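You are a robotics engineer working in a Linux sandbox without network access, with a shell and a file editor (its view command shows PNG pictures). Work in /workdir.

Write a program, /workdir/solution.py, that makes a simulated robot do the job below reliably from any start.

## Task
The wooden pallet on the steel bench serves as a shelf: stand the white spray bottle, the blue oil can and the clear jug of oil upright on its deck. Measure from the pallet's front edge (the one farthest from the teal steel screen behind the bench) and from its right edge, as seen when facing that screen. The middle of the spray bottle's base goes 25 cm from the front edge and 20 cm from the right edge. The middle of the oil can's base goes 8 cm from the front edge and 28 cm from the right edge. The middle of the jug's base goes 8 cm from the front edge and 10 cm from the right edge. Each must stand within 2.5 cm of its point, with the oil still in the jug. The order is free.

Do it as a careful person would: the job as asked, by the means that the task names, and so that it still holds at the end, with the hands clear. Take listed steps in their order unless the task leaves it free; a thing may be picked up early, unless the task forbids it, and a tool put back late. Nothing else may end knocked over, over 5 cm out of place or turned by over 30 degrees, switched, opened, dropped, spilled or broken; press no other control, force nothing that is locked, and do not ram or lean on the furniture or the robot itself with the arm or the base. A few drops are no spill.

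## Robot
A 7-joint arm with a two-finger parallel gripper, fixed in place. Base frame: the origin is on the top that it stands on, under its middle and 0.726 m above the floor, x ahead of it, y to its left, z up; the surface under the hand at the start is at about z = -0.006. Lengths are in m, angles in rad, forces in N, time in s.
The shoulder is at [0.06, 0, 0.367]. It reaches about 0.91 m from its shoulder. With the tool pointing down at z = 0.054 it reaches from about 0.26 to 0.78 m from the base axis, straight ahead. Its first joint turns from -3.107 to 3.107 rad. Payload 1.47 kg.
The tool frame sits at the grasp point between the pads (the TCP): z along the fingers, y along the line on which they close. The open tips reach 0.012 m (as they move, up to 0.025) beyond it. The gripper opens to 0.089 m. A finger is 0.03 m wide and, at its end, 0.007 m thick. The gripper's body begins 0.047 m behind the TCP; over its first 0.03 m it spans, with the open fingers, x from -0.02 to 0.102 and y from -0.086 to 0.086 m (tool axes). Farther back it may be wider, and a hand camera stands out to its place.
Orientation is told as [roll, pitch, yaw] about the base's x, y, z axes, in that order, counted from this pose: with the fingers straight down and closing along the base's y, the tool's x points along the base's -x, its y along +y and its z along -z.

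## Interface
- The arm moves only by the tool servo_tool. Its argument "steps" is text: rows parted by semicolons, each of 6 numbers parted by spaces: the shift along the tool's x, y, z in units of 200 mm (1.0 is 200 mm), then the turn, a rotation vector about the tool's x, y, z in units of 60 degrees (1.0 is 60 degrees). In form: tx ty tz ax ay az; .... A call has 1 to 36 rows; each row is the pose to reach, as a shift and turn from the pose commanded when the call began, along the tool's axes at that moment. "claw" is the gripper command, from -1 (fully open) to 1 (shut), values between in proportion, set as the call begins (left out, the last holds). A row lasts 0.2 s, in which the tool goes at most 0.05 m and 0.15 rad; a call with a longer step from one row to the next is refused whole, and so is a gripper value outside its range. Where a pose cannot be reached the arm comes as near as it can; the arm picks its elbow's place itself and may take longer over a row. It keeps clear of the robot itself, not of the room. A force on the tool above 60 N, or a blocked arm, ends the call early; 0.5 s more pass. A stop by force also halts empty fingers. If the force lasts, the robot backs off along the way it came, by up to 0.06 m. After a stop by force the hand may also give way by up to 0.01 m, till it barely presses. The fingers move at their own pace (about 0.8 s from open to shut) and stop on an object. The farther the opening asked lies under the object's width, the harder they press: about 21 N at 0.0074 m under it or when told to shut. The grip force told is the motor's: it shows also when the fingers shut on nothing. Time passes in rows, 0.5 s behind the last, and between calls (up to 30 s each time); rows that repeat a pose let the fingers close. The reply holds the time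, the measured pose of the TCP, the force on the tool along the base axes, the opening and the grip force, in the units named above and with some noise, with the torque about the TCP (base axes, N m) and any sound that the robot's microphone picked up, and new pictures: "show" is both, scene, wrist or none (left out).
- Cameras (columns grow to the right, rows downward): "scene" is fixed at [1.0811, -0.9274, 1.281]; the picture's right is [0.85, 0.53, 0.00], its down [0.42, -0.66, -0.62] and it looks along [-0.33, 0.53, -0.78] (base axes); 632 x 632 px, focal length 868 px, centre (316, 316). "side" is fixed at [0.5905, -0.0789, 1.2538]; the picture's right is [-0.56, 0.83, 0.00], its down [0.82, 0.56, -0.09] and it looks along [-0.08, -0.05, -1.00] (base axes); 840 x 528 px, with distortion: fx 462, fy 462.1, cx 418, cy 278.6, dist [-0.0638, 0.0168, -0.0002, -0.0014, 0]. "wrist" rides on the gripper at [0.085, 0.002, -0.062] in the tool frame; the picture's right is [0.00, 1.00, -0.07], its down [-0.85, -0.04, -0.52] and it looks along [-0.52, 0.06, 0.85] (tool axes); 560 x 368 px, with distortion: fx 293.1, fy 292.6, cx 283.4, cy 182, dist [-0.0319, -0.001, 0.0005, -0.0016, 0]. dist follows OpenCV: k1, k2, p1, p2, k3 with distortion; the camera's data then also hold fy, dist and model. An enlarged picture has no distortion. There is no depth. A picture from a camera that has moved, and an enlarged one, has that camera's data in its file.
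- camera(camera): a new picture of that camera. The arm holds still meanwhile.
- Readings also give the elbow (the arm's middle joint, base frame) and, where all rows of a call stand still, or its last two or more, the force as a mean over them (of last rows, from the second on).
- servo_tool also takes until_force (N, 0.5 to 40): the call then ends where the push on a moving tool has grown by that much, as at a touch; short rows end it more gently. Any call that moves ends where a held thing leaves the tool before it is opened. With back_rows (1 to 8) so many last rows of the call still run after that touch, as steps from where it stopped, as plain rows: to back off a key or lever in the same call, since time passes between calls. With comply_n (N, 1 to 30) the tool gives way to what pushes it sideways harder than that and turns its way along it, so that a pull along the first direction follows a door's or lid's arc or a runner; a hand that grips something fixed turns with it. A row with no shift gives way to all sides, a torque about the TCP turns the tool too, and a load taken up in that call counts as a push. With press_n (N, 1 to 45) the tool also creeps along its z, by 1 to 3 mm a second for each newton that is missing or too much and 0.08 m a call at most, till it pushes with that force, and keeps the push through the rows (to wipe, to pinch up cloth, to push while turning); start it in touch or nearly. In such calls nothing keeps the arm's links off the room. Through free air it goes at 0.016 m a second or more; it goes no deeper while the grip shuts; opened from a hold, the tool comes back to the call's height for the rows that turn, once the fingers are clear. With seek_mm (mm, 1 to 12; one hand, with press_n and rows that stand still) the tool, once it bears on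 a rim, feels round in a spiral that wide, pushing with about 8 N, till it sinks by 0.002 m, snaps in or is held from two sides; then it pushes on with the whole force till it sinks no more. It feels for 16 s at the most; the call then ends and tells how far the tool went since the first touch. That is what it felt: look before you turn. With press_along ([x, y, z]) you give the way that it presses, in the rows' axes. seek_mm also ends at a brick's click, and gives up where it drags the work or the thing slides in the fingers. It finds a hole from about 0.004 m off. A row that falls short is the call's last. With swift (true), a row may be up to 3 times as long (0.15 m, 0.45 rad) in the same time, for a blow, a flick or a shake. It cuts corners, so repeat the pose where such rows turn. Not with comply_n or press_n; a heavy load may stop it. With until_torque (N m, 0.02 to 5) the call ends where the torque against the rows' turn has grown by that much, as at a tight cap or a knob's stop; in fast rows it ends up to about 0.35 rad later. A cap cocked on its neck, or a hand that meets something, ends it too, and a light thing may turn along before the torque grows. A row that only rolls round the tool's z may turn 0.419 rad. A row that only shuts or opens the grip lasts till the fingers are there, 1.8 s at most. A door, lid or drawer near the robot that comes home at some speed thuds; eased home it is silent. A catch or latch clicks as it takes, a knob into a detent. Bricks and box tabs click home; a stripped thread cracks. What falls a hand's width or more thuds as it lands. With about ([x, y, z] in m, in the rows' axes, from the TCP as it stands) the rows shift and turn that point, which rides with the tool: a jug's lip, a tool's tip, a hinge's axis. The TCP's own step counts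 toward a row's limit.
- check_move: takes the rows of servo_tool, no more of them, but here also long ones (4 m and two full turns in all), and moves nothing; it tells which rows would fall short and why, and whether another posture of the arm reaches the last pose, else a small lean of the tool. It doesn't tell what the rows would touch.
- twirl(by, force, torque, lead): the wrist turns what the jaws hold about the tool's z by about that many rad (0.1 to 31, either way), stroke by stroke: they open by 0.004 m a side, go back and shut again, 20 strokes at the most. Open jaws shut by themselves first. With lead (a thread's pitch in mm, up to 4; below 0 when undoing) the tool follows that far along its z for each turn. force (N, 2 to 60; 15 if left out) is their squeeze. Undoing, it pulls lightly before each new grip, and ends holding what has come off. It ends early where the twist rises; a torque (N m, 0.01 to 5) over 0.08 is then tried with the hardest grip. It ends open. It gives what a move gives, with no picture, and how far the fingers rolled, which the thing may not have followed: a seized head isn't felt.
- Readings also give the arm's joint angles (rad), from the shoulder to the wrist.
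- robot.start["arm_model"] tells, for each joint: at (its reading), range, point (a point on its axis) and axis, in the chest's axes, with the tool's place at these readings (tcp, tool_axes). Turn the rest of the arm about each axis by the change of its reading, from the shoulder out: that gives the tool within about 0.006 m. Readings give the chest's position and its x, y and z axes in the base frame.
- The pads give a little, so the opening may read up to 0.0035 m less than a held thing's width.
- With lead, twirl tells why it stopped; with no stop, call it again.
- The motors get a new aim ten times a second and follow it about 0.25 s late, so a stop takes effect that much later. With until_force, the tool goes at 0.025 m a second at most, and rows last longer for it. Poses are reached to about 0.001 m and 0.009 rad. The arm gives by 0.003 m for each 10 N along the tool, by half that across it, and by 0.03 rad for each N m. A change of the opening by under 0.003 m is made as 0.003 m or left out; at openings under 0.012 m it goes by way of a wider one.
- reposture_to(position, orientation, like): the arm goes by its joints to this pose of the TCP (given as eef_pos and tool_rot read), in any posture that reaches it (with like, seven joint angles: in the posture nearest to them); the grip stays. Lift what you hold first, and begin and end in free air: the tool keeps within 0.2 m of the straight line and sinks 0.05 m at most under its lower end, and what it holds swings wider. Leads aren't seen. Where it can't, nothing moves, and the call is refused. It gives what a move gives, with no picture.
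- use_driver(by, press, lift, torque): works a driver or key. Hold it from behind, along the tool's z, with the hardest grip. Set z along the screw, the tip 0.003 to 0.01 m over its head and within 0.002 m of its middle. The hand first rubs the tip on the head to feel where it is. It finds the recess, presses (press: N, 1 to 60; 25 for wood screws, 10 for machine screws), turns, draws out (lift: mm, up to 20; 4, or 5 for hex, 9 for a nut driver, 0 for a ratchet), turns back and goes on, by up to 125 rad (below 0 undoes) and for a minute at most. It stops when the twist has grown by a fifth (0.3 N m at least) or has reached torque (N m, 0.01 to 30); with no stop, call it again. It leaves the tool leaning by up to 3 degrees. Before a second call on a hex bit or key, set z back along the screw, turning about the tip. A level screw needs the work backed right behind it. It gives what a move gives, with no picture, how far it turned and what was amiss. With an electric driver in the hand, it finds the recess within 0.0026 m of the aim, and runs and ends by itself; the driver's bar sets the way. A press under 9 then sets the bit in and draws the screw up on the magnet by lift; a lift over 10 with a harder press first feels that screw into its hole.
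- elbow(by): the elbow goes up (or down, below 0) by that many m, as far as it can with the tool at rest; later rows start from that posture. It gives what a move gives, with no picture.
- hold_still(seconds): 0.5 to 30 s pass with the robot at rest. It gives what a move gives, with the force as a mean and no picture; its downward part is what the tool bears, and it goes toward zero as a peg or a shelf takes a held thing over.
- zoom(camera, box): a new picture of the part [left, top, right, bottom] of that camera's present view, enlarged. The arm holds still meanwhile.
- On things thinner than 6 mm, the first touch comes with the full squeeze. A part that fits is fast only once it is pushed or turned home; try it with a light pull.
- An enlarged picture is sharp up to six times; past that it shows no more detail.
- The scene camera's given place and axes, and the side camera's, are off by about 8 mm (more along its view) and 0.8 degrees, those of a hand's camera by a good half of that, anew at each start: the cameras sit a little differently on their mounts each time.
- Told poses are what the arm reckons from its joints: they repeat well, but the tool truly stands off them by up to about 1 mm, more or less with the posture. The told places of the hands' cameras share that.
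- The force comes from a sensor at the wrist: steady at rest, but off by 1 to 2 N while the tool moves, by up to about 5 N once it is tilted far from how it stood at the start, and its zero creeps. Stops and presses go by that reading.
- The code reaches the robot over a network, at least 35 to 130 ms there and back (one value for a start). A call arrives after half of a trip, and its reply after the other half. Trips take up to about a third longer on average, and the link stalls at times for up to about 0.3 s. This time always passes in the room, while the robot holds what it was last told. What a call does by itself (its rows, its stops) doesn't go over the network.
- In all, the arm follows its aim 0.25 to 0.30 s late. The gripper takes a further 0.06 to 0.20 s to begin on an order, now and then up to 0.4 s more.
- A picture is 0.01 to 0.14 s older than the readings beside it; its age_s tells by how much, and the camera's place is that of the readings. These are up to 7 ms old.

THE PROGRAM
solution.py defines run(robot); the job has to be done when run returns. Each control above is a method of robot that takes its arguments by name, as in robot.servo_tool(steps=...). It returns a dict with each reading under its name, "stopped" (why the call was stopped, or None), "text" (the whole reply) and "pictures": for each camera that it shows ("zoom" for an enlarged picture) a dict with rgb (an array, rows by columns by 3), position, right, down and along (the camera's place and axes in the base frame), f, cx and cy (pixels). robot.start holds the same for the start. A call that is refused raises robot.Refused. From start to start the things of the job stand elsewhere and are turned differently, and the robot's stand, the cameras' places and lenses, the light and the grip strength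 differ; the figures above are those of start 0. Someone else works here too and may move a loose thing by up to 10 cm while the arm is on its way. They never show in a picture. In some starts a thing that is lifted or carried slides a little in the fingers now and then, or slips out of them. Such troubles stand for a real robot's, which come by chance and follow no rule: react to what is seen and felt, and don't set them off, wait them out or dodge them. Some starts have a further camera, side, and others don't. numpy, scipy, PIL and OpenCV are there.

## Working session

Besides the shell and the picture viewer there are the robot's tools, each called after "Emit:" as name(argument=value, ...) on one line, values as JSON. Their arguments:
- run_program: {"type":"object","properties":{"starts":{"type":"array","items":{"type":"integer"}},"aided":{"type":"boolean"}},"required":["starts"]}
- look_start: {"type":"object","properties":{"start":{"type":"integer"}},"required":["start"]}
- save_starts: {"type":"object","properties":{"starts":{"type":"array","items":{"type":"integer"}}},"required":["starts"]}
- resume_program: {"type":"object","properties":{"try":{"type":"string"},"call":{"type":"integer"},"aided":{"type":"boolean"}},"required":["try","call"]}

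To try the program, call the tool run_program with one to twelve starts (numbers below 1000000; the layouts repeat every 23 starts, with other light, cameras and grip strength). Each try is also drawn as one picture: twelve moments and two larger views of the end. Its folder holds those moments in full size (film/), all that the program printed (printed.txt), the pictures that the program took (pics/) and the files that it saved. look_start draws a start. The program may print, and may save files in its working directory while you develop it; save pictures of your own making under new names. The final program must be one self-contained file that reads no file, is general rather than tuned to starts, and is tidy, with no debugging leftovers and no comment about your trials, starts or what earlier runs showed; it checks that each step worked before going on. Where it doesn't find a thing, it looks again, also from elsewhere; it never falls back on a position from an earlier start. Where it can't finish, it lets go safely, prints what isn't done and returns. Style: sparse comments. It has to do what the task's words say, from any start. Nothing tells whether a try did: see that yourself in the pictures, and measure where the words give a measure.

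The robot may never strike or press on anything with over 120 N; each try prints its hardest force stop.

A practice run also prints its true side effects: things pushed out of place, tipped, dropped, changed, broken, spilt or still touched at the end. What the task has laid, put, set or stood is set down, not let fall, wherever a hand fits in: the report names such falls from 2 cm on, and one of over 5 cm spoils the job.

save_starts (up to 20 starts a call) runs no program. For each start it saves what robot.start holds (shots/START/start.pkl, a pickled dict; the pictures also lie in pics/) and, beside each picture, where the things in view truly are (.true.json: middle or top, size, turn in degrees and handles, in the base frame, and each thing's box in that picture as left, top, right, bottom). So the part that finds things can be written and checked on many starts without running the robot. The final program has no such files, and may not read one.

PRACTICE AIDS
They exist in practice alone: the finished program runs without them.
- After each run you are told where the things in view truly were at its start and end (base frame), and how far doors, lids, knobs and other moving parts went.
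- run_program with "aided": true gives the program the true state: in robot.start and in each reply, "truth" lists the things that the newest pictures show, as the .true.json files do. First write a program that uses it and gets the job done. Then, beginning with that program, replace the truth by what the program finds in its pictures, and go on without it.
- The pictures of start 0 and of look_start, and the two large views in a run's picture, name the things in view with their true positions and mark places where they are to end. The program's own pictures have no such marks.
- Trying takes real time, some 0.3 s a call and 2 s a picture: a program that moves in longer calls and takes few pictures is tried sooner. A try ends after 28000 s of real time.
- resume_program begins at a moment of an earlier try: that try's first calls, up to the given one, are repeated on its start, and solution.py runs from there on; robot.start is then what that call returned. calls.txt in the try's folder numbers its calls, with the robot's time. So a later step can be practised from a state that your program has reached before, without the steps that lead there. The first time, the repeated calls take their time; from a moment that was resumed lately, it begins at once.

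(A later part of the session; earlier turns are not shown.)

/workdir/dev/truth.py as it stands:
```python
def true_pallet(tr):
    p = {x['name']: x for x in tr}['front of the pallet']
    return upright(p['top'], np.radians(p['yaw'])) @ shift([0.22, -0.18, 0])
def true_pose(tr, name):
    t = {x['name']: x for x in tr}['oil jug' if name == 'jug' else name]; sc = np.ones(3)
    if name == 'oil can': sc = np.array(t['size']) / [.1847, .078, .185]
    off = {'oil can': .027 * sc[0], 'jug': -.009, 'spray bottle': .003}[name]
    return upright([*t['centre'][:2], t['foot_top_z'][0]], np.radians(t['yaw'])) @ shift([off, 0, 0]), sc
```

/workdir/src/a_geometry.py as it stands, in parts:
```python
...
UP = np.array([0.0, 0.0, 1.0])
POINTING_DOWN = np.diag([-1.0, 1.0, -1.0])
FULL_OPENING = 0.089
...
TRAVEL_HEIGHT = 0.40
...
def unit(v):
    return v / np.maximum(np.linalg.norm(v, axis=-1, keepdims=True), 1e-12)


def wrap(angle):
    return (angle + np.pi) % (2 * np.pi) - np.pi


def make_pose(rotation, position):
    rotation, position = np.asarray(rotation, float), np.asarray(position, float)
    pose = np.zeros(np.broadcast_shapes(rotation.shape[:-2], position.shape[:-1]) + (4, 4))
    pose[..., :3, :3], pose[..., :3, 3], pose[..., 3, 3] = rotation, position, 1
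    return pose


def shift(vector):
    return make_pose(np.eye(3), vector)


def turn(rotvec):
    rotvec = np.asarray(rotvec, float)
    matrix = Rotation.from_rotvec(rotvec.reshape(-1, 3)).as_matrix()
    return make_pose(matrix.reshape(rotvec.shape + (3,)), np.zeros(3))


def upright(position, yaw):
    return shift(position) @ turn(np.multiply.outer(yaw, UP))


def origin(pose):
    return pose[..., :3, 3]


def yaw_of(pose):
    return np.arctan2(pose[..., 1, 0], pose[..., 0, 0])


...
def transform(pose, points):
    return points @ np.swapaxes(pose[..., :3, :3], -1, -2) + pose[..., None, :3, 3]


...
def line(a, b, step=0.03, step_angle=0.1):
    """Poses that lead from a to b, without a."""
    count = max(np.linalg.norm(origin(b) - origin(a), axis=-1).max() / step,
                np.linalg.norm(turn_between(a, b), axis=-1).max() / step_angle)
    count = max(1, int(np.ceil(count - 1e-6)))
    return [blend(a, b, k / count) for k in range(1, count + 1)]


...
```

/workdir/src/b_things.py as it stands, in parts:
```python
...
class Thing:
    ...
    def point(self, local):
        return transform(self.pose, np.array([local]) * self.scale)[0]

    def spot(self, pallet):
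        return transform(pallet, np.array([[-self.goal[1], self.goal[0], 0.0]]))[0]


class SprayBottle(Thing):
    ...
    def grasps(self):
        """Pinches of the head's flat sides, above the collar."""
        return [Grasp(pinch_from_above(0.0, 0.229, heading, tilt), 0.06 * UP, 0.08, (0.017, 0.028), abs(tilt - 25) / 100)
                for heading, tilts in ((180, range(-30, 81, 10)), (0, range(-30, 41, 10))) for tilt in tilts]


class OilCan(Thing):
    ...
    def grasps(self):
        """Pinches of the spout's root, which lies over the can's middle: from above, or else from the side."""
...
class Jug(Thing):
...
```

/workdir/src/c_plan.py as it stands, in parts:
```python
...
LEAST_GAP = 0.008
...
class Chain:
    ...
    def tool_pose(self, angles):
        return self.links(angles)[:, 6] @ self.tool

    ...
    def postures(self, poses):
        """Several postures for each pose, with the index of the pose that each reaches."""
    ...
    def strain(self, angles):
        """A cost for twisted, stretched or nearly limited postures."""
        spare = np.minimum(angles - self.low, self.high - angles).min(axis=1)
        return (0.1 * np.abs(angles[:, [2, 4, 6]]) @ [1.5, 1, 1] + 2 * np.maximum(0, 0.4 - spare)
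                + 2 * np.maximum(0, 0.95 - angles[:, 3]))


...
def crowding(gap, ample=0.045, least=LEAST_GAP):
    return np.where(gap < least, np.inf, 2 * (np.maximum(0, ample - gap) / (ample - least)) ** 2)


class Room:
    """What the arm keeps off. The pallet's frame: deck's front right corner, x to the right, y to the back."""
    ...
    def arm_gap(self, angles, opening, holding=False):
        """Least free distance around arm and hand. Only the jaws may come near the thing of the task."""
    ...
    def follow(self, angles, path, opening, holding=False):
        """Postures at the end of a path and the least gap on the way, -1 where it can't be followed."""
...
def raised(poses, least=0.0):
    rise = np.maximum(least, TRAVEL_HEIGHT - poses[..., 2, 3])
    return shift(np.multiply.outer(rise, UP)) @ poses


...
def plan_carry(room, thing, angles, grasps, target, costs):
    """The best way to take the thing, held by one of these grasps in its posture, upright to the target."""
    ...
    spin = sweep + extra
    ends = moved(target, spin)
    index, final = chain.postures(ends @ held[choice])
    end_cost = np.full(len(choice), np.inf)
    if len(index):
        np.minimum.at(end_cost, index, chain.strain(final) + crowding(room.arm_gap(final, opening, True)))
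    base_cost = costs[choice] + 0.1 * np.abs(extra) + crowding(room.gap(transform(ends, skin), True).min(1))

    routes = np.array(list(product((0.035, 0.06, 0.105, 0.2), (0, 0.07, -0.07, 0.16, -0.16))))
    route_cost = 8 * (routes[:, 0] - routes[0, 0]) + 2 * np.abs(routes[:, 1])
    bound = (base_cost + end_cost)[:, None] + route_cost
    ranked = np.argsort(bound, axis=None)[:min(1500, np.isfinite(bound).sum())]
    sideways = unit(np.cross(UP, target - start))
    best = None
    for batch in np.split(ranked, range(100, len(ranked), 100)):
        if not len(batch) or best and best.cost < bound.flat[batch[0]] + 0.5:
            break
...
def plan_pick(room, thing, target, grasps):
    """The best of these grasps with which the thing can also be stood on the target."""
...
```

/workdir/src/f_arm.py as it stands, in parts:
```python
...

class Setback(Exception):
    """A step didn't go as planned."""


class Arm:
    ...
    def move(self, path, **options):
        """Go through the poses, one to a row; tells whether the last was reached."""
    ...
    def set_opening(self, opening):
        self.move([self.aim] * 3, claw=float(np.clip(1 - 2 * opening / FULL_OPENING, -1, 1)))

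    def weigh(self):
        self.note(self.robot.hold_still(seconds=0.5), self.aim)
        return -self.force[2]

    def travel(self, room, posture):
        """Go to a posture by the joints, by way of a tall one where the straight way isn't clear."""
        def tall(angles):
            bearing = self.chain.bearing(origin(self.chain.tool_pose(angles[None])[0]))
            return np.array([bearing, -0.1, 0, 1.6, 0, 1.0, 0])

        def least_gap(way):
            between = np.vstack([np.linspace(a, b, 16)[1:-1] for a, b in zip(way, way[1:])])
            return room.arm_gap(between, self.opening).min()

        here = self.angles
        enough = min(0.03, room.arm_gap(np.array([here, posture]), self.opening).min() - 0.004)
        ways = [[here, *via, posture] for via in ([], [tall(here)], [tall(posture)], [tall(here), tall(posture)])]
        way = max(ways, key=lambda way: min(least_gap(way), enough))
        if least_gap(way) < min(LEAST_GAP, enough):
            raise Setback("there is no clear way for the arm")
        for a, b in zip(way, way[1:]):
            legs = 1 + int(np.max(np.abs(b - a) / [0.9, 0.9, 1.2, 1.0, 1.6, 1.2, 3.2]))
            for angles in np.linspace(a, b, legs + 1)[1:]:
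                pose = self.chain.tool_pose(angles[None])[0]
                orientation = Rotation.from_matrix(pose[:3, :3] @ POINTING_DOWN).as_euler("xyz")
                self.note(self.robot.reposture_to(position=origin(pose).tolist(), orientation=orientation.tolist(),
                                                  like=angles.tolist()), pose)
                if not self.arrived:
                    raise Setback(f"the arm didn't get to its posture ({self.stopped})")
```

```bash
cd /workdir && python3 - <<'E'
p='src/f_arm.py'; s=open(p).read()
old=s[s.index("    def travel(self, room, posture):"):]
new='''    def repose(self, angles):
        pose = self.chain.tool_pose(angles[None])[0]
        orientation = Rotation.from_matrix(pose[:3, :3] @ POINTING_DOWN).as_euler("xyz")
        try:
            self.note(self.robot.reposture_to(position=origin(pose).tolist(), orientation=orientation.tolist(),
                                              like=angles.tolist()), pose)
        except self.robot.Refused:
            return False
        if not self.arrived:
            raise Setback(f"the arm didn't get to its posture ({self.stopped})")
        return True

    def travel(self, room, posture):
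        """Go to a posture by the joints, by way of tall ones where the straight way isn't clear."""
        def tall(angles):
            bearing = self.chain.bearing(origin(self.chain.tool_pose(angles[None])[0]))
            return np.array([bearing, -0.1, 0, 1.6, 0, 1.0, 0])

        def least_gap(way):
            between = np.vstack([np.linspace(a, b, 16)[1:-1] for a, b in zip(way, way[1:])])
            return min(room.arm_gap(between, self.opening).min(), enough)

        for detour in (0, 3):
            here = self.angles
            enough = min(0.03, room.arm_gap(np.array([here, posture]), self.opening).min() - 0.004)
            vias = ([], [tall(here)], [tall(posture)], [tall(here), tall(posture)])[detour:]
            way = max(([here, *via, posture] for via in vias), key=least_gap)
            if least_gap(way) < min(LEAST_GAP, enough):
                return False
            legs = [angles for a, b in zip(way, way[1:])
                    for angles in np.linspace(a, b, 2 + int(np.max(np.abs(b - a) / LONGEST_LEG)))[1:]]
            if all(self.repose(angles) for angles in legs):
                return True
        return False

    def rise(self, room):
        """Take the empty hand up to the height of travel, drawing it in where the arm is too short."""
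        inward = unit((self.chain.shoulder - origin(self.aim)) * [1, 1, 0])
        ends = raised(shift(np.outer([0, 0.03, 0.06, 0.1, 0.16, -0.05], inward)) @ self.aim)
        _, gap = room.follow(np.tile(self.angles, (len(ends), 1)), line(self.aim, ends), self.opening)
        self.move(line(self.aim, ends[np.argmax(np.minimum(gap, 0.02))]))
'''
s=s.replace(old,new).replace('class Setback','LONGEST_LEG = (0.9, 0.9, 1.2, 1.0, 1.6, 1.2, 3.2)\n\n\nclass Setback')
open(p,'w').write(s)
p='src/c_plan.py'; s=open(p).read()
s=s.replace('''                + 2 * np.maximum(0, 0.95 - angles[:, 3]))''','''                + 2 * np.maximum(0, 0.95 - angles[:, 3]) + 2 * np.maximum(0, -0.6 - angles[:, 1]))''')
s=s.replace('A cost for twisted, stretched or nearly limited postures.','A cost for twisted, stretched, laid back or nearly limited postures.')
s=s.replace('(0.035, 0.06, 0.105, 0.2)','(0.045, 0.07, 0.11, 0.2)')
open(p,'w').write(s)
E
cat > src/d_views.py <<'E'


# ---------------------------------------------------------------- the hand camera

def camera_pose(picture):
    rotation = Rotation.from_matrix(np.array([picture["right"], picture["down"], picture["along"]]).T)
    return make_pose(rotation.as_matrix(), picture["position"])


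class View:
    def __init__(self, picture, correction, tool, opening):
        self.picture, self.tool, self.opening = picture, tool, opening


class Camera:
    def __init__(self, robot, arm):
        self.robot, self.arm = robot, arm
        self.lens = robot.start["pictures"]["wrist"]
        self.mount = np.linalg.inv(arm.tool) @ camera_pose(self.lens)
        self.correction = np.eye(4)

    def view(self, half_angle=None):
        """A picture, enlarged to reach this far (as a tangent) above and below its middle."""
        height, width = self.lens["rgb"].shape[:2]
        share = 1.0 if half_angle is None else 2 * half_angle * self.lens["f"] / height
        if share > 0.9:
            picture = self.robot.camera(camera="wrist")["pictures"]["wrist"]
        else:
            box = [round(size * (1 + way * share) / 2) for way in (-1, 1) for size in (width, height)]
            picture = self.robot.zoom(camera="wrist", box=box)["pictures"]["zoom"]
        return View(picture, self.correction, self.arm.tool, self.arm.opening)
E
cat > src/g_job.py <<'E'


# ---------------------------------------------------------------- the job

SURVEY_POSTURE = np.array([0, -0.35, 0, 1.8, 0, 1.1, 0])
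CLOSE_ENOUGH = 0.014


class Job:
    def __init__(self, robot):
        self.robot = robot
        self.arm = Arm(robot)
        self.camera = Camera(robot, self.arm)
        self.things = [SprayBottle(), OilCan(), Jug()]
        self.pallet = None

    def room(self, task=None):
        return Room(self.arm.chain, self.pallet, self.things, task)

    def survey(self, bearings):
        views = []
        for bearing in sorted(bearings, reverse=self.arm.tool[1, 3] > 0):
            if self.arm.travel(self.room(), SURVEY_POSTURE + bearing * np.eye(7)[0]):
                views.append(self.camera.view())
        return views

    def look_at(self, point, size, side, roll=0):
        """A view of the point from above, leaning to the side and rolled by about these degrees."""
        chain, room = self.arm.chain, self.room()
        distance, back, lean = np.array(list(product((0.25, 0.3, 0.35, 0.42, 0.5), range(-40, 61, 12), (1, 0.6)))).T
        poses = (upright(point, chain.bearing(point)) @ turn(np.outer(np.radians(side) * lean, [1, 0, 0]))
                 @ turn(np.outer(np.radians(back), [0, -1, 0])) @ turn(np.radians(roll - 90) * UP)
                 @ shift(np.outer(distance, UP)) @ turn([np.pi, 0, 0]) @ np.linalg.inv(self.camera.mount))
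        costs = 5 * distance + np.abs(back - 8) / 60 - 2 * lean
        high = poses[:, 2, 3] > TRAVEL_HEIGHT - 0.06
        index, angles = chain.postures(poses[high])
        if len(index):
            costs = costs[high][index] + chain.strain(angles) + crowding(room.arm_gap(angles, self.arm.opening))
            for k in np.argsort(costs)[:np.isfinite(costs).sum():20][:4]:
                if self.arm.travel(room, angles[k]):
                    return self.camera.view(size / distance[high][index[k]])
        raise Setback("the arm found no place to look from")

    def approach(self, thing, pick):
        arm, grasp = self.arm, pick.grasp
        if not arm.travel(self.room(), pick.posture):
            raise Setback("there is no clear way to it")
        self.confirm(thing, 'above')
        if not arm.move(line(arm.aim, thing.pose @ shift(grasp.back_off) @ grasp.pose)):
            raise Setback("the hand didn't get near it")
        self.confirm(thing, 'pre')
        arm.set_opening(grasp.opening)
        self.way_back = arm.aim
        if not arm.move(line(arm.aim, thing.pose @ grasp.pose, step=0.01), until_force=7):
            raise Setback("the hand met something")
        self.confirm(thing, 'at')

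    def carry(self, thing, grasp, carry):
        arm = self.arm
        self.empty = arm.weigh()
        arm.set_opening(0)
        self.rep(thing, 'shut')
        if not grasp.widths[0] < arm.opening < grasp.widths[1]:
            raise Setback(f"the jaws shut to {arm.opening:.3f} m")
        self.way_back = None
        path = line(arm.aim, shift(0.015 * UP) @ arm.aim, step=0.008)
        path += line(path[-1], carry.lift, step=0.02) + carry.across
        for k in range(0, len(path), 4):
            ok = arm.move(path[k:k + 4])
            self.rep(thing, 'carry')
            if not ok or arm.opening < grasp.widths[0]:
                raise Setback("it left the hand")
        self.confirm(thing, 'held')
        loaded = arm.weigh()
        for _ in range(4):
            arm.move(line(arm.aim, shift(-0.015 * UP) @ carry.down, step=0.005), until_force=8)
            now = arm.weigh()
            self.rep(thing, 'down %.1f %.1f' % (loaded - self.empty, now - self.empty))
            if now < loaded - 1:
                break

    def let_go(self, grasp):
        arm = self.arm
        arm.set_opening(grasp.opening)
        self.rep(self.cur, 'open')
        back_off = (arm.tool @ np.linalg.inv(grasp.pose))[:3, :3] @ grasp.back_off
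        arm.move(line(arm.aim, shift(back_off) @ arm.aim, step=0.012))
        self.rep(self.cur, 'free')
        self.sync('free')
        arm.rise(self.room())
        arm.set_opening(FULL_OPENING)
E
cat > dev/aided2.py <<'E'

import pickle, time
np.set_printoptions(precision=3, suppress=True, linewidth=170)
LOG = []; NOTES = open('notes.txt', 'w')
def note(*a): print(*a, file=NOTES, flush=True)
class Spy:
    def __init__(s, r): s.r = r; s.start = r.start; s.Refused = r.Refused; s.truth = r.start['truth']; s.last = r.start; s.tag = 'survey'; s.known = {}; s.learn()
    def learn(s): s.known.update({t['name']: t for t in s.truth})
    def __getattr__(s, n):
        def f(**k):
            try: o = getattr(s.r, n)(**k)
            except s.Refused as e: print('REFUSED', n, e, s.last['joint angles'], np.array(k.get('like'))); raise
            s.truth = o['truth']; s.learn()
            if 'eef_pos' in o: s.last = o
            if o['stopped']: note('   stopped:', o['stopped'][:90])
            x = [k for k in o if k not in s.start and k not in ('taken', 'mean force') and not k.startswith(('joints allow', 'stopped in')) and 'times;' not in k]
            if x: note('   extra', {k: o[k] for k in x})
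            for p in o['pictures'].values():
                a = s.job.arm
                LOG.append(dict(tag=s.tag, cam='wrist', pic=p, tool=a.tool, q=a.angles, w=a.opening, truth=[s.known[n] for n in ('oil can', 'oil jug', 'spray bottle', 'front of the pallet')]))
            return o
        return f
def run(robot):
    robot = Spy(robot)
    try: main(robot)
    finally: pickle.dump(LOG, open('log.pkl', 'wb'))
class Aided(Job):
    def sync(s, tag):
        moved = False
        for t in s.things:
            p, t.scale = true_pose(s.robot.known.values(), t.name)
            if t.pose is not None and np.abs(p - t.pose).max() > .02 and not (tag == 'free' and t is s.cur):
                moved = True
                print('  MOVED', tag, 't', s.robot.last['time'], t.name, origin(p) - origin(t.pose), '%.0f' % np.degrees(wrap(yaw_of(p) - yaw_of(t.pose))), 'hand', origin(s.arm.tool) - origin(t.pose))
            t.pose = p
        return moved
    def confirm(s, t, tag):
        s.robot.tag = tag + ' ' + t.name; s.camera.view()
        if tag != 'held' and s.sync(tag): raise Setback('moved')
    def rep(s, t, tag):
        p, _ = true_pose(s.robot.known.values(), t.name); x = [x for x in s.robot.known.values() if x['name'].endswith(t.name)][0]; o = s.robot.last
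        note('  %-6s t%.1f' % (tag, o['time']), 'base', origin(p), 'hand', origin(np.linalg.inv(p) @ s.arm.tool), 'tilt', x['tilt'], 'w', o['gripper_width'], 'g', o['gripper_force'], 'F', o['contact_force'], 'M', o['moment'])
        return x['tilt']
def main(robot):
    job = robot.job = Aided(robot); arm = job.arm; job.cur = None
    job.survey([1.4, .7, 0, -.7, -1.4])
    pal = job.pallet = true_pallet(robot.known.values()); job.sync('survey')
    robot.tag = 'pallet'
    for side, roll in ((20, 50), (0, 0), (-20, -50)): job.look_at(transform(pal, np.array([[-.1, .1, 0]]))[0], .2, side, roll); job.sync('pallet')
    for t in job.things:
        job.cur = t
        for attempt in range(4):
            robot.tag = t.name
            for side in (20, -20): job.look_at(t.point(t.focus), .14, side); job.sync('look')
            if job.rep(t, 'seen') > 20: print('TIPPED', t.name); break
            if np.linalg.norm(origin(t.pose) - t.spot(pal)) < .02: break
            pick = plan_pick(job.room(t), t, t.spot(pal), t.grasps())
            if not pick: print('NO PLAN', t.name); break
            g = pick.grasp; note(t.name, pick.cost, origin(g.pose), g.pose[:3, 2], t.scale); job.way_back = None
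            try: job.approach(t, pick)
            except Setback as e:
                print(' setback', t.name, e)
                if job.way_back is not None: arm.move(line(arm.aim, job.way_back, .012))
                arm.rise(job.room()); arm.set_opening(.089); continue
            carry = plan_carry(job.room(t), t, arm.angles[None], [g], t.spot(pal), np.zeros(1))
            try:
                if not carry: raise Setback('no carry')
                job.carry(t, g, carry)
            except Setback as e: print(' setback', t.name, e); note('SETBACK', e)
            job.let_go(g); print(t.name, 'ERR', origin(t.pose) - t.spot(pal))
E
cat src/a_geometry.py src/b_things.py src/c_plan.py src/d_views.py src/f_arm.py src/g_job.py dev/truth.py dev/aided2.py > solution.py; python3 -m pyflakes solution.py 2>&1 | head
```

```text
python3.13: No module named pyflakes
```

Emit:
run_program(starts=[13,5,0,6], aided=true)

```text
start 13: the program ran to its end; ended at 223 s after 149 calls; force stops 0; side effects: none; picture: runs/009_start13/film.png
truly, at the start (base frame, m): spray bottle middle [0.406, -0.47, 0.125], turned 135.0 degrees; front of the pallet top [0.066, -0.647, 0.12], turned 134.0 degrees; oil can middle [0.573, -0.579, 0.081], turned -142.0 degrees; oil jug middle [0.266, -0.333, 0.063], turned 138.0 degrees; spray bottle trigger middle [0.432, -0.496, 0.216], turned to -0.0 degrees (shut 0.0, open 20.0)
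truly, at the end (base frame, m): spray bottle middle [0.001, -0.685, 0.255], turned 94.0 degrees; front of the pallet top [0.066, -0.647, 0.12], turned 134.0 degrees; oil can middle [0.172, -0.644, 0.211], turned 72.0 degrees; oil jug middle [0.053, -0.476, 0.193], turned 99.0 degrees; spray bottle trigger middle [0.004, -0.721, 0.346], turned to -0.0 degrees (shut 0.0, open 20.0); lined carton right flap middle [0.17, -0.807, 0.228], turned to 256.0 degrees (shut 0.0, open 256.0); steel sleeve middle [-0.145, -0.484, 0.06], turned -94.0 degrees; steel sleeve middle [-0.118, -0.373, 0.044], turned -90.0 degrees; steel sleeve middle [-0.163, -0.463, 0.066], turned -148.0 degrees; steel sleeve middle [-0.188, -0.41, 0.081], turned 47.0 degrees; steel sleeve middle [-0.144, -0.418, 0.041], turned 86.0 degrees; paper wrapper middle [0.306, -0.76, 0.156], its own corners [[0.262, -0.738, 0.157], [0.336, -0.796, 0.157], [0.351, -0.783, 0.15], [0.279, -0.719, 0.15]], 29% lying open; steel sleeve middle [-0.174, -0.379, 0.057], turned -148.0 degrees; steel sleeve middle [-0.185, -0.419, 0.059], turned -176.0 degrees; rusty steel sleeve middle [-0.201, -0.362, 0.083], turned 61.0 degrees; steel sleeve middle [-0.168, -0.464, 0.038], turned -168.0 degrees
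truly, parts that move: spray bottle trigger turns from 0 (shut) to 20 (open) degrees: -0 at the start, -0 to -0 on the way, -0 at the end; lined carton near flap turns from 0 (shut) to 186 (open) degrees: 186 at the start, 186 to 186 on the way, 186 at the end; lined carton right flap turns from 0 (shut) to 256 (open) degrees: 256 at the start, 256 to 256 on the way, 256 at the end; small carton near flap turns from 0 (shut) to 172 (open) degrees: 172 at the start, 172 to 172 on the way, 172 at the end; waste carton right flap turns from 0 (shut) to 174 (open) degrees: 174 at the start, 174 to 174 on the way, 174 at the end
spray bottle ERR [-0.001 -0.001  0.   ]
 setback oil can it left the hand
oil can ERR [ 0.386  0.047 -0.13 ]
oil can ERR [0.001 0.002 0.   ]
jug ERR [-0.     0.006  0.   ]

start 5: the program ran to its end; ended at 187 s after 128 calls; force stops 0; side effects: none; picture: runs/009_start5/film.png
truly, at the start (base frame, m): spray bottle middle [0.358, 0.137, 0.126], turned 179.0 degrees; front of the pallet top [0.689, -0.38, 0.121], turned 180.0 degrees; oil can middle [0.717, 0.028, 0.085], turned -88.0 degrees; oil jug middle [0.242, 0.008, 0.063], turned -178.0 degrees; spray bottle trigger middle [0.395, 0.136, 0.216], turned to -0.0 degrees (shut 0.0, open 20.0)
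truly, at the end (base frame, m): spray bottle middle [0.665, -0.448, 0.256], turned -17.0 degrees; front of the pallet top [0.689, -0.38, 0.121], turned 180.0 degrees; oil can middle [0.727, -0.265, 0.215], turned -35.0 degrees; oil jug middle [0.555, -0.29, 0.193], turned -143.0 degrees; spray bottle trigger middle [0.63, -0.437, 0.346], turned to -0.0 degrees (shut 0.0, open 20.0); steel sleeve middle [0.408, -0.325, 0.06], turned -8.0 degrees; steel sleeve middle [0.385, -0.342, 0.066], turned -61.0 degrees; steel sleeve middle [0.331, -0.364, 0.081], turned 134.0 degrees; steel sleeve middle [0.386, -0.346, 0.039], turned -82.0 degrees; steel sleeve middle [0.342, -0.32, 0.042], turned 172.0 degrees; steel sleeve middle [0.341, -0.361, 0.059], turned -90.0 degrees; steel sleeve middle [0.36, -0.408, 0.071], turned -163.0 degrees; steel sleeve middle [0.406, -0.329, 0.008], turned -98.0 degrees; steel sleeve middle [0.384, -0.417, 0.057], turned -83.0 degrees; steel sleeve middle [0.36, -0.369, 0.041], turned -94.0 degrees; steel sleeve middle [0.383, -0.327, 0.009], turned -98.0 degrees
truly, parts that move: spray bottle trigger turns from 0 (shut) to 20 (open) degrees: -0 at the start, -0 to -0 on the way, -0 at the end; lined carton right flap turns from 0 (shut) to 256 (open) degrees: 256 at the start, 256 to 256 on the way, 256 at the end; lined carton near flap turns from 0 (shut) to 186 (open) degrees: 186 at the start, 186 to 186 on the way, 186 at the end; flapped carton near flap turns from 0 (shut) to 186 (open) degrees: 186 at the start, 186 to 186 on the way, 186 at the end
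spray bottle ERR [-0.001  0.001  0.   ]
oil can ERR [ 0.001 -0.001  0.   ]
jug ERR [-0.007 -0.005  0.   ]

start 0: the program ran to its end; ended at 177 s after 123 calls; force stops 0; side effects: none; picture: runs/009_start0/film.png
truly, at the start (base frame, m): spray bottle middle [0.574, -0.081, 0.129], turned -176.0 degrees; front of the pallet top [0.626, -0.413, 0.124], turned -180.0 degrees; oil can middle [0.883, 0.035, 0.08], turned -93.0 degrees; oil jug middle [0.27, 0.058, 0.067], turned 178.0 degrees; spray bottle trigger middle [0.611, -0.078, 0.219], turned to -0.0 degrees (shut 0.0, open 20.0); steel sleeve middle [0.293, -0.346, 0.064], turned -3.0 degrees; steel sleeve middle [0.272, -0.364, 0.069], turned -56.0 degrees
truly, at the end (base frame, m): spray bottle middle [0.609, -0.484, 0.259], turned 137.0 degrees; front of the pallet top [0.626, -0.413, 0.124], turned -180.0 degrees; oil can middle [0.695, -0.295, 0.21], turned -121.0 degrees; oil jug middle [0.5, -0.299, 0.197], turned 121.0 degrees; spray bottle trigger middle [0.636, -0.51, 0.349], turned to -0.0 degrees (shut 0.0, open 20.0); steel sleeve middle [0.293, -0.346, 0.064], turned -3.0 degrees; steel sleeve middle [0.272, -0.364, 0.069], turned -56.0 degrees; steel sleeve middle [0.274, -0.369, 0.042], turned -77.0 degrees; lined carton right flap middle [0.814, -0.446, 0.231], turned to 256.0 degrees (shut 0.0, open 256.0); steel sleeve middle [0.22, -0.391, 0.085], turned 139.0 degrees; steel sleeve middle [0.253, -0.433, 0.075], turned -159.0 degrees; steel sleeve middle [0.278, -0.44, 0.06], turned -78.0 degrees; steel sleeve middle [0.23, -0.387, 0.062], turned -85.0 degrees; steel sleeve middle [0.227, -0.347, 0.045], turned 177.0 degrees; loose paper wrapper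 middle [0.714, -0.171, 0.003], its own corners [[0.759, -0.149, -0.001], [0.665, -0.17, -0.002], [0.672, -0.204, -0.006], [0.766, -0.183, -0.004]], 38% lying open; steel sleeve middle [0.249, -0.394, 0.044], turned -89.0 degrees
truly, parts that move: spray bottle trigger turns from 0 (shut) to 20 (open) degrees: -0 at the start, -0 to -0 on the way, -0 at the end; lined carton near flap turns from 0 (shut) to 186 (open) degrees: 186 at the start, 186 to 186 on the way, 186 at the end; lined carton right flap turns from 0 (shut) to 256 (open) degrees: 256 at the start, 256 to 256 on the way, 256 at the end; waste carton right flap turns from 0 (shut) to 174 (open) degrees: 174 at the start, 174 to 174 on the way, 174 at the end
spray bottle ERR [0.001 0.001 0.   ]
oil can ERR [-0.004 -0.004  0.   ]
jug ERR [-0.001  0.006  0.   ]

start 6: the program ran to its end; ended at 210 s after 149 calls; force stops 0; side effects: none; picture: runs/009_start6/film.png
truly, at the start (base frame, m): spray bottle middle [0.531, 0.063, 0.13], turned 179.0 degrees; front of the pallet top [0.854, -0.343, 0.125], turned -179.0 degrees; oil can middle [0.674, 0.073, 0.085], turned -93.0 degrees; oil jug middle [0.343, -0.072, 0.068], turned 180.0 degrees; flapped carton left flap middle [0.3, -0.395, 0.124], turned to 130.0 degrees (shut 0.0, open 130.0); crumpled plastic bag middle [0.187, -0.395, 0.118]; rusty steel sleeve middle [0.476, -0.301, 0.088], turned 157.0 degrees; flapped carton near flap middle [0.208, -0.241, 0.089], turned to 186.0 degrees (shut 0.0, open 186.0); steel sleeve middle [0.523, -0.283, 0.086], turned 143.0 degrees; steel sleeve middle [0.46, -0.272, 0.062], turned 2.0 degrees; steel sleeve middle [0.443, -0.419, 0.058], turned -86.0 degrees; steel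 sleeve middle [0.457, -0.355, 0.048], turned -85.0 degrees; steel sleeve middle [0.491, -0.272, 0.062], turned -52.0 degrees; steel sleeve middle [0.485, -0.378, 0.055], turned -93.0 degrees; steel sleeve middle [0.503, -0.42, 0.061], turned -105.0 degrees; flapped carton right flap middle [0.085, -0.385, 0.102], turned to 178.0 degrees (shut 0.0, open 178.0)
truly, at the end (base frame, m): spray bottle middle [0.838, -0.417, 0.26], turned 144.0 degrees; front of the pallet top [0.854, -0.343, 0.125], turned -179.0 degrees; oil can middle [0.91, -0.222, 0.215], turned -88.0 degrees; oil jug middle [0.713, -0.254, 0.198], turned -152.0 degrees; steel sleeve middle [0.592, -0.233, 0.065], turned 1.0 degrees; steel sleeve middle [0.573, -0.253, 0.071], turned -52.0 degrees; steel sleeve middle [0.523, -0.283, 0.086], turned 143.0 degrees; steel sleeve middle [0.558, -0.323, 0.076], turned -154.0 degrees; steel sleeve middle [0.574, -0.257, 0.043], turned -72.0 degrees; steel sleeve middle [0.532, -0.279, 0.064], turned -80.0 degrees; steel sleeve middle [0.584, -0.328, 0.062], turned -73.0 degrees; steel sleeve middle [0.526, -0.239, 0.046], turned -179.0 degrees; steel sleeve middle [0.552, -0.284, 0.046], turned -85.0 degrees; rusty steel sleeve middle [0.476, -0.301, 0.088], turned 157.0 degrees; steel sleeve middle [0.591, -0.237, 0.013], turned -88.0 degrees; steel sleeve middle [0.491, -0.272, 0.062], turned -52.0 degrees
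truly, parts that move: flapped carton left flap turns from 0 (shut) to 130 (open) degrees: 130 at the start, 130 to 130 on the way, 130 at the end; flapped carton near flap turns from 0 (shut) to 186 (open) degrees: 186 at the start, 186 to 186 on the way, 186 at the end; flapped carton right flap turns from 0 (shut) to 178 (open) degrees: 178 at the start, 178 to 178 on the way, 178 at the end; spray bottle trigger turns from 0 (shut) to 20 (open) degrees: -0 at the start, -0 to -0 on the way, -0 at the end; lined carton right flap turns from 0 (shut) to 256 (open) degrees: 256 at the start, 256 to 256 on the way, 256 at the end; lined carton near flap turns from 0 (shut) to 186 (open) degrees: 186 at the start, 186 to 186 on the way, 186 at the end
 setback spray bottle it left the hand
spray bottle ERR [-0.015  0.02   0.   ]
spray bottle ERR [ 0.    -0.002  0.   ]
oil can ERR [-0.001 -0.006  0.   ]
jug ERR [-0.011 -0.005  0.   ]
```

```bash
cd /workdir; grep -n -A22 "^oil can" runs/009_start13/notes.txt | head -34 | cut -c1-175; echo; head -30 runs/009_start6/notes.txt | cut -c1-175
```

```text
17:oil can 2.691368245078608 [-0.015 -0.005  0.151] [ 0.413  0.766 -0.492] [0.98  1.051 0.978]
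18-  shut   t98.4 base [ 0.547 -0.594 -0.012] hand [-0.018 -0.004  0.154] tilt 2 w 0.0117 g 27.6 F [1.3, 0.3, 2.8] M [0.18, -0.28, 0.01]
19-   stopped: stopped in row 4: the held thing left the tool; the commanded pose is now the measured one
20-  carry  t100.2 base [ 0.566 -0.574 -0.01 ] hand [-0.001  0.01   0.206] tilt 0 w 0.0 g 21.1 F [0.0, 0.0, 0.5] M [0.05, 0.01, 0.02]
21-SETBACK it left the hand
22-  open   t102.0 base [ 0.566 -0.574 -0.01 ] hand [-0.001  0.01   0.206] tilt 0 w 0.0495 g 0.1 F [0.3, -0.1, 0.2] M [0.03, 0.03, -0.02]
23-  free   t103.7 base [ 0.566 -0.574 -0.01 ] hand [ 0.056 -0.009  0.207] tilt 0 w 0.0495 g 0.0 F [0.4, -0.1, 0.3] M [0.05, 0.05, -0.03]
24-  seen   t115.4 base [ 0.566 -0.574 -0.01 ] hand [ 0.042 -0.124  0.393] tilt 0 w 0.0889 g 0.1 F [0.2, -0.4, 0.3] M [0.06, 0.04, 0.01]
25:oil can 0.940209891754034 [-0.008  0.     0.157] [-0.5    0.    -0.866] [0.98  1.051 0.978]
26-  shut   t129.3 base [ 0.566 -0.574 -0.01 ] hand [-0.008 -0.     0.157] tilt 0 w 0.0094 g 28.0 F [0.4, -0.1, 0.3] M [-0.01, 0.15, 0.01]
27-  carry  t130.8 base [ 0.565 -0.573  0.044] hand [-0.008  0.001  0.157] tilt 0 w 0.0094 g 27.7 F [0.3, -0.1, -4.1] M [-0.02, 0.01, 0.01]
28-  carry  t132.5 base [ 0.565 -0.574  0.125] hand [-0.008 -0.     0.157] tilt 0 w 0.0094 g 28.2 F [0.0, -0.2, -3.0] M [0.03, 0.02, 0.02]
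29-  carry  t134.7 base [ 0.514 -0.521  0.165] hand [-0.008  0.     0.157] tilt 0 w 0.0094 g 28.2 F [0.1, 0.0, -3.2] M [0.0, 0.01, 0.01]
30-  carry  t137.2 base [ 0.411 -0.448  0.165] hand [-0.008 -0.     0.158] tilt 0 w 0.0094 g 28.1 F [0.1, -0.1, -3.3] M [0.01, 0.01, 0.02]
31-  carry  t138.7 base [ 0.319 -0.448  0.165] hand [-0.008 -0.     0.157] tilt 0 w 0.0094 g 27.9 F [0.3, 0.0, -3.5] M [-0.03, 0.05, 0.0]
32-  carry  t141.0 base [ 0.238 -0.529  0.165] hand [-0.008 -0.     0.157] tilt 0 w 0.0094 g 28.4 F [0.1, 0.0, -3.5] M [-0.03, 0.02, 0.01]
33-  carry  t142.3 base [ 0.18  -0.621  0.161] hand [-0.007 -0.     0.161] tilt 2 w 0.0094 g 28.4 F [0.1, -0.6, -3.5] M [-0.01, 0.01, 0.0]
34-   stopped: stopped in row 11: the force on the tool changed by as much as was asked; the commanded po
35-  down 3.6 3.7 t147.7 base [ 0.18  -0.619  0.121] hand [-0.009 -0.     0.159] tilt 0 w 0.0094 g 28.0 F [0.0, 0.0, -3.6] M [-0.03, 0.02, 0.01]
36-   stopped: stopped in row 3: the force on the tool changed by as much as was asked; the commanded pos
37-  down 3.6 2.8 t150.1 base [ 0.18  -0.619  0.12 ] hand [-0.009 -0.     0.16 ] tilt 0 w 0.0094 g 27.4 F [0.4, -0.6, -2.8] M [-0.05, 0.05, 0.0]
38-   stopped: stopped in row 3: the force on the tool changed by as much as was asked; the commanded pos
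39-  down 3.6 2.6 t152.5 base [ 0.18  -0.619  0.12 ] hand [-0.009 -0.001  0.16 ] tilt 0 w 0.0094 g 27.9 F [0.2, 0.4, -2.7] M [-0.03, 0.02, 0.02]
40-  open   t155.1 base [ 0.18  -0.619  0.12 ] hand [-0.01  0.    0.16] tilt 0 w 0.0694 g 0.0 F [0.7, -0.2, 0.3] M [0.05, 0.1, -0.04]
41-  free   t157.1 base [ 0.18  -0.619  0.12 ] hand [-0.01  0.    0.23] tilt 0 w 0.0694 g 0.0 F [0.3, -0.4, -0.4] M [0.02, 0.06, -0.02]
42-  seen   t166.9 base [ 0.18  -0.619  0.12 ] hand [ 0.064 -0.011  0.234] tilt 0 w 0.0889 g 0.1 F [0.2, 0.2, -0.2] M [-0.03, 0.02, 0.0]
43-  seen   t174.4 base [ 0.273 -0.339 -0.01 ] hand [-0.076 -0.091  0.413] tilt 0 w 0.0889 g 0.0 F [0.4, 0.1, -0.2] M [-0.03, 0.06, -0.01]
44-jug 0.24951461808786243 [ 0.005 -0.056  0.113] [-0.007  0.078 -0.997] [1. 1. 1.]
45-  shut   t190.7 base [ 0.27  -0.333 -0.01 ] hand [ 0.004 -0.053  0.113] tilt 0 w 0.0047 g 26.7 F [0.7, -0.4, 0.2] M [0.01, 0.13, 0.04]
46-  carry  t192.2 base [ 0.27  -0.333  0.045] hand [ 0.005 -0.053  0.113] tilt 0 w 0.0047 g 26.9 F [0.4, 0.2, -4.7] M [0.17, -0.09, 0.0]
47-  carry  t193.7 base [ 0.269 -0.333  0.119] hand [ 0.004 -0.054  0.119] tilt 0 w 0.0047 g 27.2 F [0.4, -0.1, -4.9] M [0.2, -0.1, 0.01]

  seen   t33.1 base [ 0.528  0.063 -0.005] hand [ 0.043 -0.059  0.353] tilt 0 w 0.0889 g 0.0 F [0.1, -0.3, -0.5] M [0.01, -0.02, 0.0]
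spray bottle 1.0458105096921013 [0.006 0.    0.251] [-0.94   0.    -0.342] [1. 1. 1.]
  shut   t48.5 base [ 0.528  0.063 -0.005] hand [ 0.006 -0.     0.251] tilt 0 w 0.024 g 27.4 F [1.0, -0.2, 0.5] M [0.03, -0.16, 0.02]
  carry  t49.9 base [0.527 0.064 0.05 ] hand [0.005 0.001 0.251] tilt 0 w 0.024 g 27.6 F [0.5, -0.2, -8.2] M [0.02, 0.0, 0.01]
  carry  t51.3 base [0.528 0.065 0.13 ] hand [0.006 0.001 0.251] tilt 1 w 0.024 g 27.4 F [0.4, -0.1, -8.5] M [0.0, -0.01, 0.0]
  carry  t52.6 base [0.561 0.013 0.17 ] hand [0.007 0.    0.251] tilt 0 w 0.024 g 27.8 F [0.6, 0.0, -8.3] M [0.05, 0.0, 0.0]
  carry  t54.2 base [ 0.625 -0.087  0.17 ] hand [0.006 0.    0.251] tilt 0 w 0.024 g 27.5 F [0.3, -0.4, -8.1] M [0.03, 0.04, 0.03]
  carry  t56.3 base [ 0.69  -0.188  0.17 ] hand [ 0.006 -0.     0.252] tilt 1 w 0.024 g 28.1 F [0.3, -0.4, -8.5] M [0.02, 0.0, 0.02]
  carry  t57.7 base [ 0.754 -0.288  0.168] hand [0.006 0.001 0.251] tilt 0 w 0.024 g 27.8 F [0.0, 0.0, -8.7] M [0.01, 0.01, 0.0]
  carry  t59.1 base [ 0.821 -0.394  0.13 ] hand [ 0.011 -0.005  0.302] tilt 1 w 0.024 g 0.1 F [-0.3, 0.8, -0.1] M [-0.07, -0.07, -0.06]
SETBACK it left the hand
  open   t61.8 base [ 0.821 -0.393  0.125] hand [ 0.01  -0.004  0.296] tilt 0 w 0.0801 g 0.1 F [0.2, -0.3, -0.4] M [-0.02, -0.05, 0.02]
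  free   t63.4 base [ 0.821 -0.393  0.125] hand [ 0.01  -0.003  0.357] tilt 0 w 0.0801 g 0.1 F [0.3, -0.2, -0.5] M [-0.03, -0.04, -0.02]
  seen   t71.3 base [ 0.821 -0.393  0.125] hand [ 0.1   -0.042  0.327] tilt 0 w 0.0889 g 0.0 F [0.1, -0.3, -0.4] M [0.0, -0.02, 0.01]
spray bottle 0.5867759060584994 [0.005 0.    0.254] [-0.866  0.    -0.5  ] [1. 1. 1.]
  shut   t85.5 base [ 0.821 -0.393  0.125] hand [0.006 0.    0.254] tilt 0 w 0.024 g 27.9 F [-0.3, -0.4, -0.2] M [0.01, -0.03, -0.03]
  carry  t87.0 base [ 0.821 -0.393  0.168] hand [0.006 0.    0.254] tilt 0 w 0.024 g 28.2 F [0.6, 0.2, -8.6] M [-0.01, 0.01, -0.06]
  carry  t89.2 base [ 0.836 -0.414  0.171] hand [ 0.006 -0.     0.253] tilt 0 w 0.024 g 27.8 F [0.4, -0.3, -8.1] M [0.05, 0.06, -0.01]
   stopped: stopped in row 12: the force on the tool changed by as much as was asked; the commanded po
  down 7.8 3.2 t94.4 base [ 0.836 -0.414  0.125] hand [ 0.006 -0.     0.254] tilt 0 w 0.024 g 27.9 F [0.7, -0.5, -3.7] M [0.01, -0.05, -0.03]
  open   t97.6 base [ 0.836 -0.415  0.125] hand [ 0.007 -0.001  0.253] tilt 0 w 0.0796 g 0.0 F [0.2, -0.2, -0.4] M [0.0, -0.02, -0.01]
  free   t99.1 base [ 0.836 -0.415  0.125] hand [ 0.007 -0.001  0.312] tilt 0 w 0.0796 g 0.0 F [0.2, -0.2, -0.6] M [-0.02, -0.06, -0.02]
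  seen   t109.2 base [ 0.836 -0.415  0.125] hand [ 0.101 -0.043  0.326] tilt 0 w 0.0889 g 0.0 F [0.3, 0.2, -0.5] M [-0.07, -0.02, -0.04]
  seen   t114.6 base [ 0.673  0.047 -0.005] hand [-0.118 -0.106  0.389] tilt 0 w 0.0889 g 0.0 F [0.1, 0.0, -0.4] M [0.0, -0.03, -0.03]
oil can 2.7418369290555833 [-0.015 -0.005  0.15 ] [ 0.413  0.766 -0.492] [0.969 0.936 0.973]
  shut   t129.3 base [ 0.67   0.044 -0.006] hand [-0.017 -0.004  0.152] tilt 1 w 0.0117 g 28.0 F [0.6, 0.1, 2.1] M [0.13, -0.11, -0.03]
  carry  t130.7 base [0.67  0.043 0.047] hand [-0.018 -0.005  0.153] tilt 2 w 0.0117 g 27.9 F [0.2, -0.2, -3.2] M [0.08, -0.01, 0.01]
  carry  t132.1 base [0.67  0.043 0.127] hand [-0.018 -0.004  0.153] tilt 2 w 0.0117 g 27.8 F [0.2, -0.2, -3.6] M [0.04, -0.04, 0.0]
  carry  t133.6 base [ 0.708 -0.002  0.167] hand [-0.019 -0.005  0.153] tilt 2 w 0.0117 g 27.5 F [0.3, -0.1, -3.4] M [0.05, -0.01, -0.02]
  carry  t134.9 base [ 0.783 -0.09   0.166] hand [-0.018 -0.005  0.154] tilt 2 w 0.0117 g 27.5 F [0.3, 0.0, -3.2] M [0.05, 0.02, -0.03]
```

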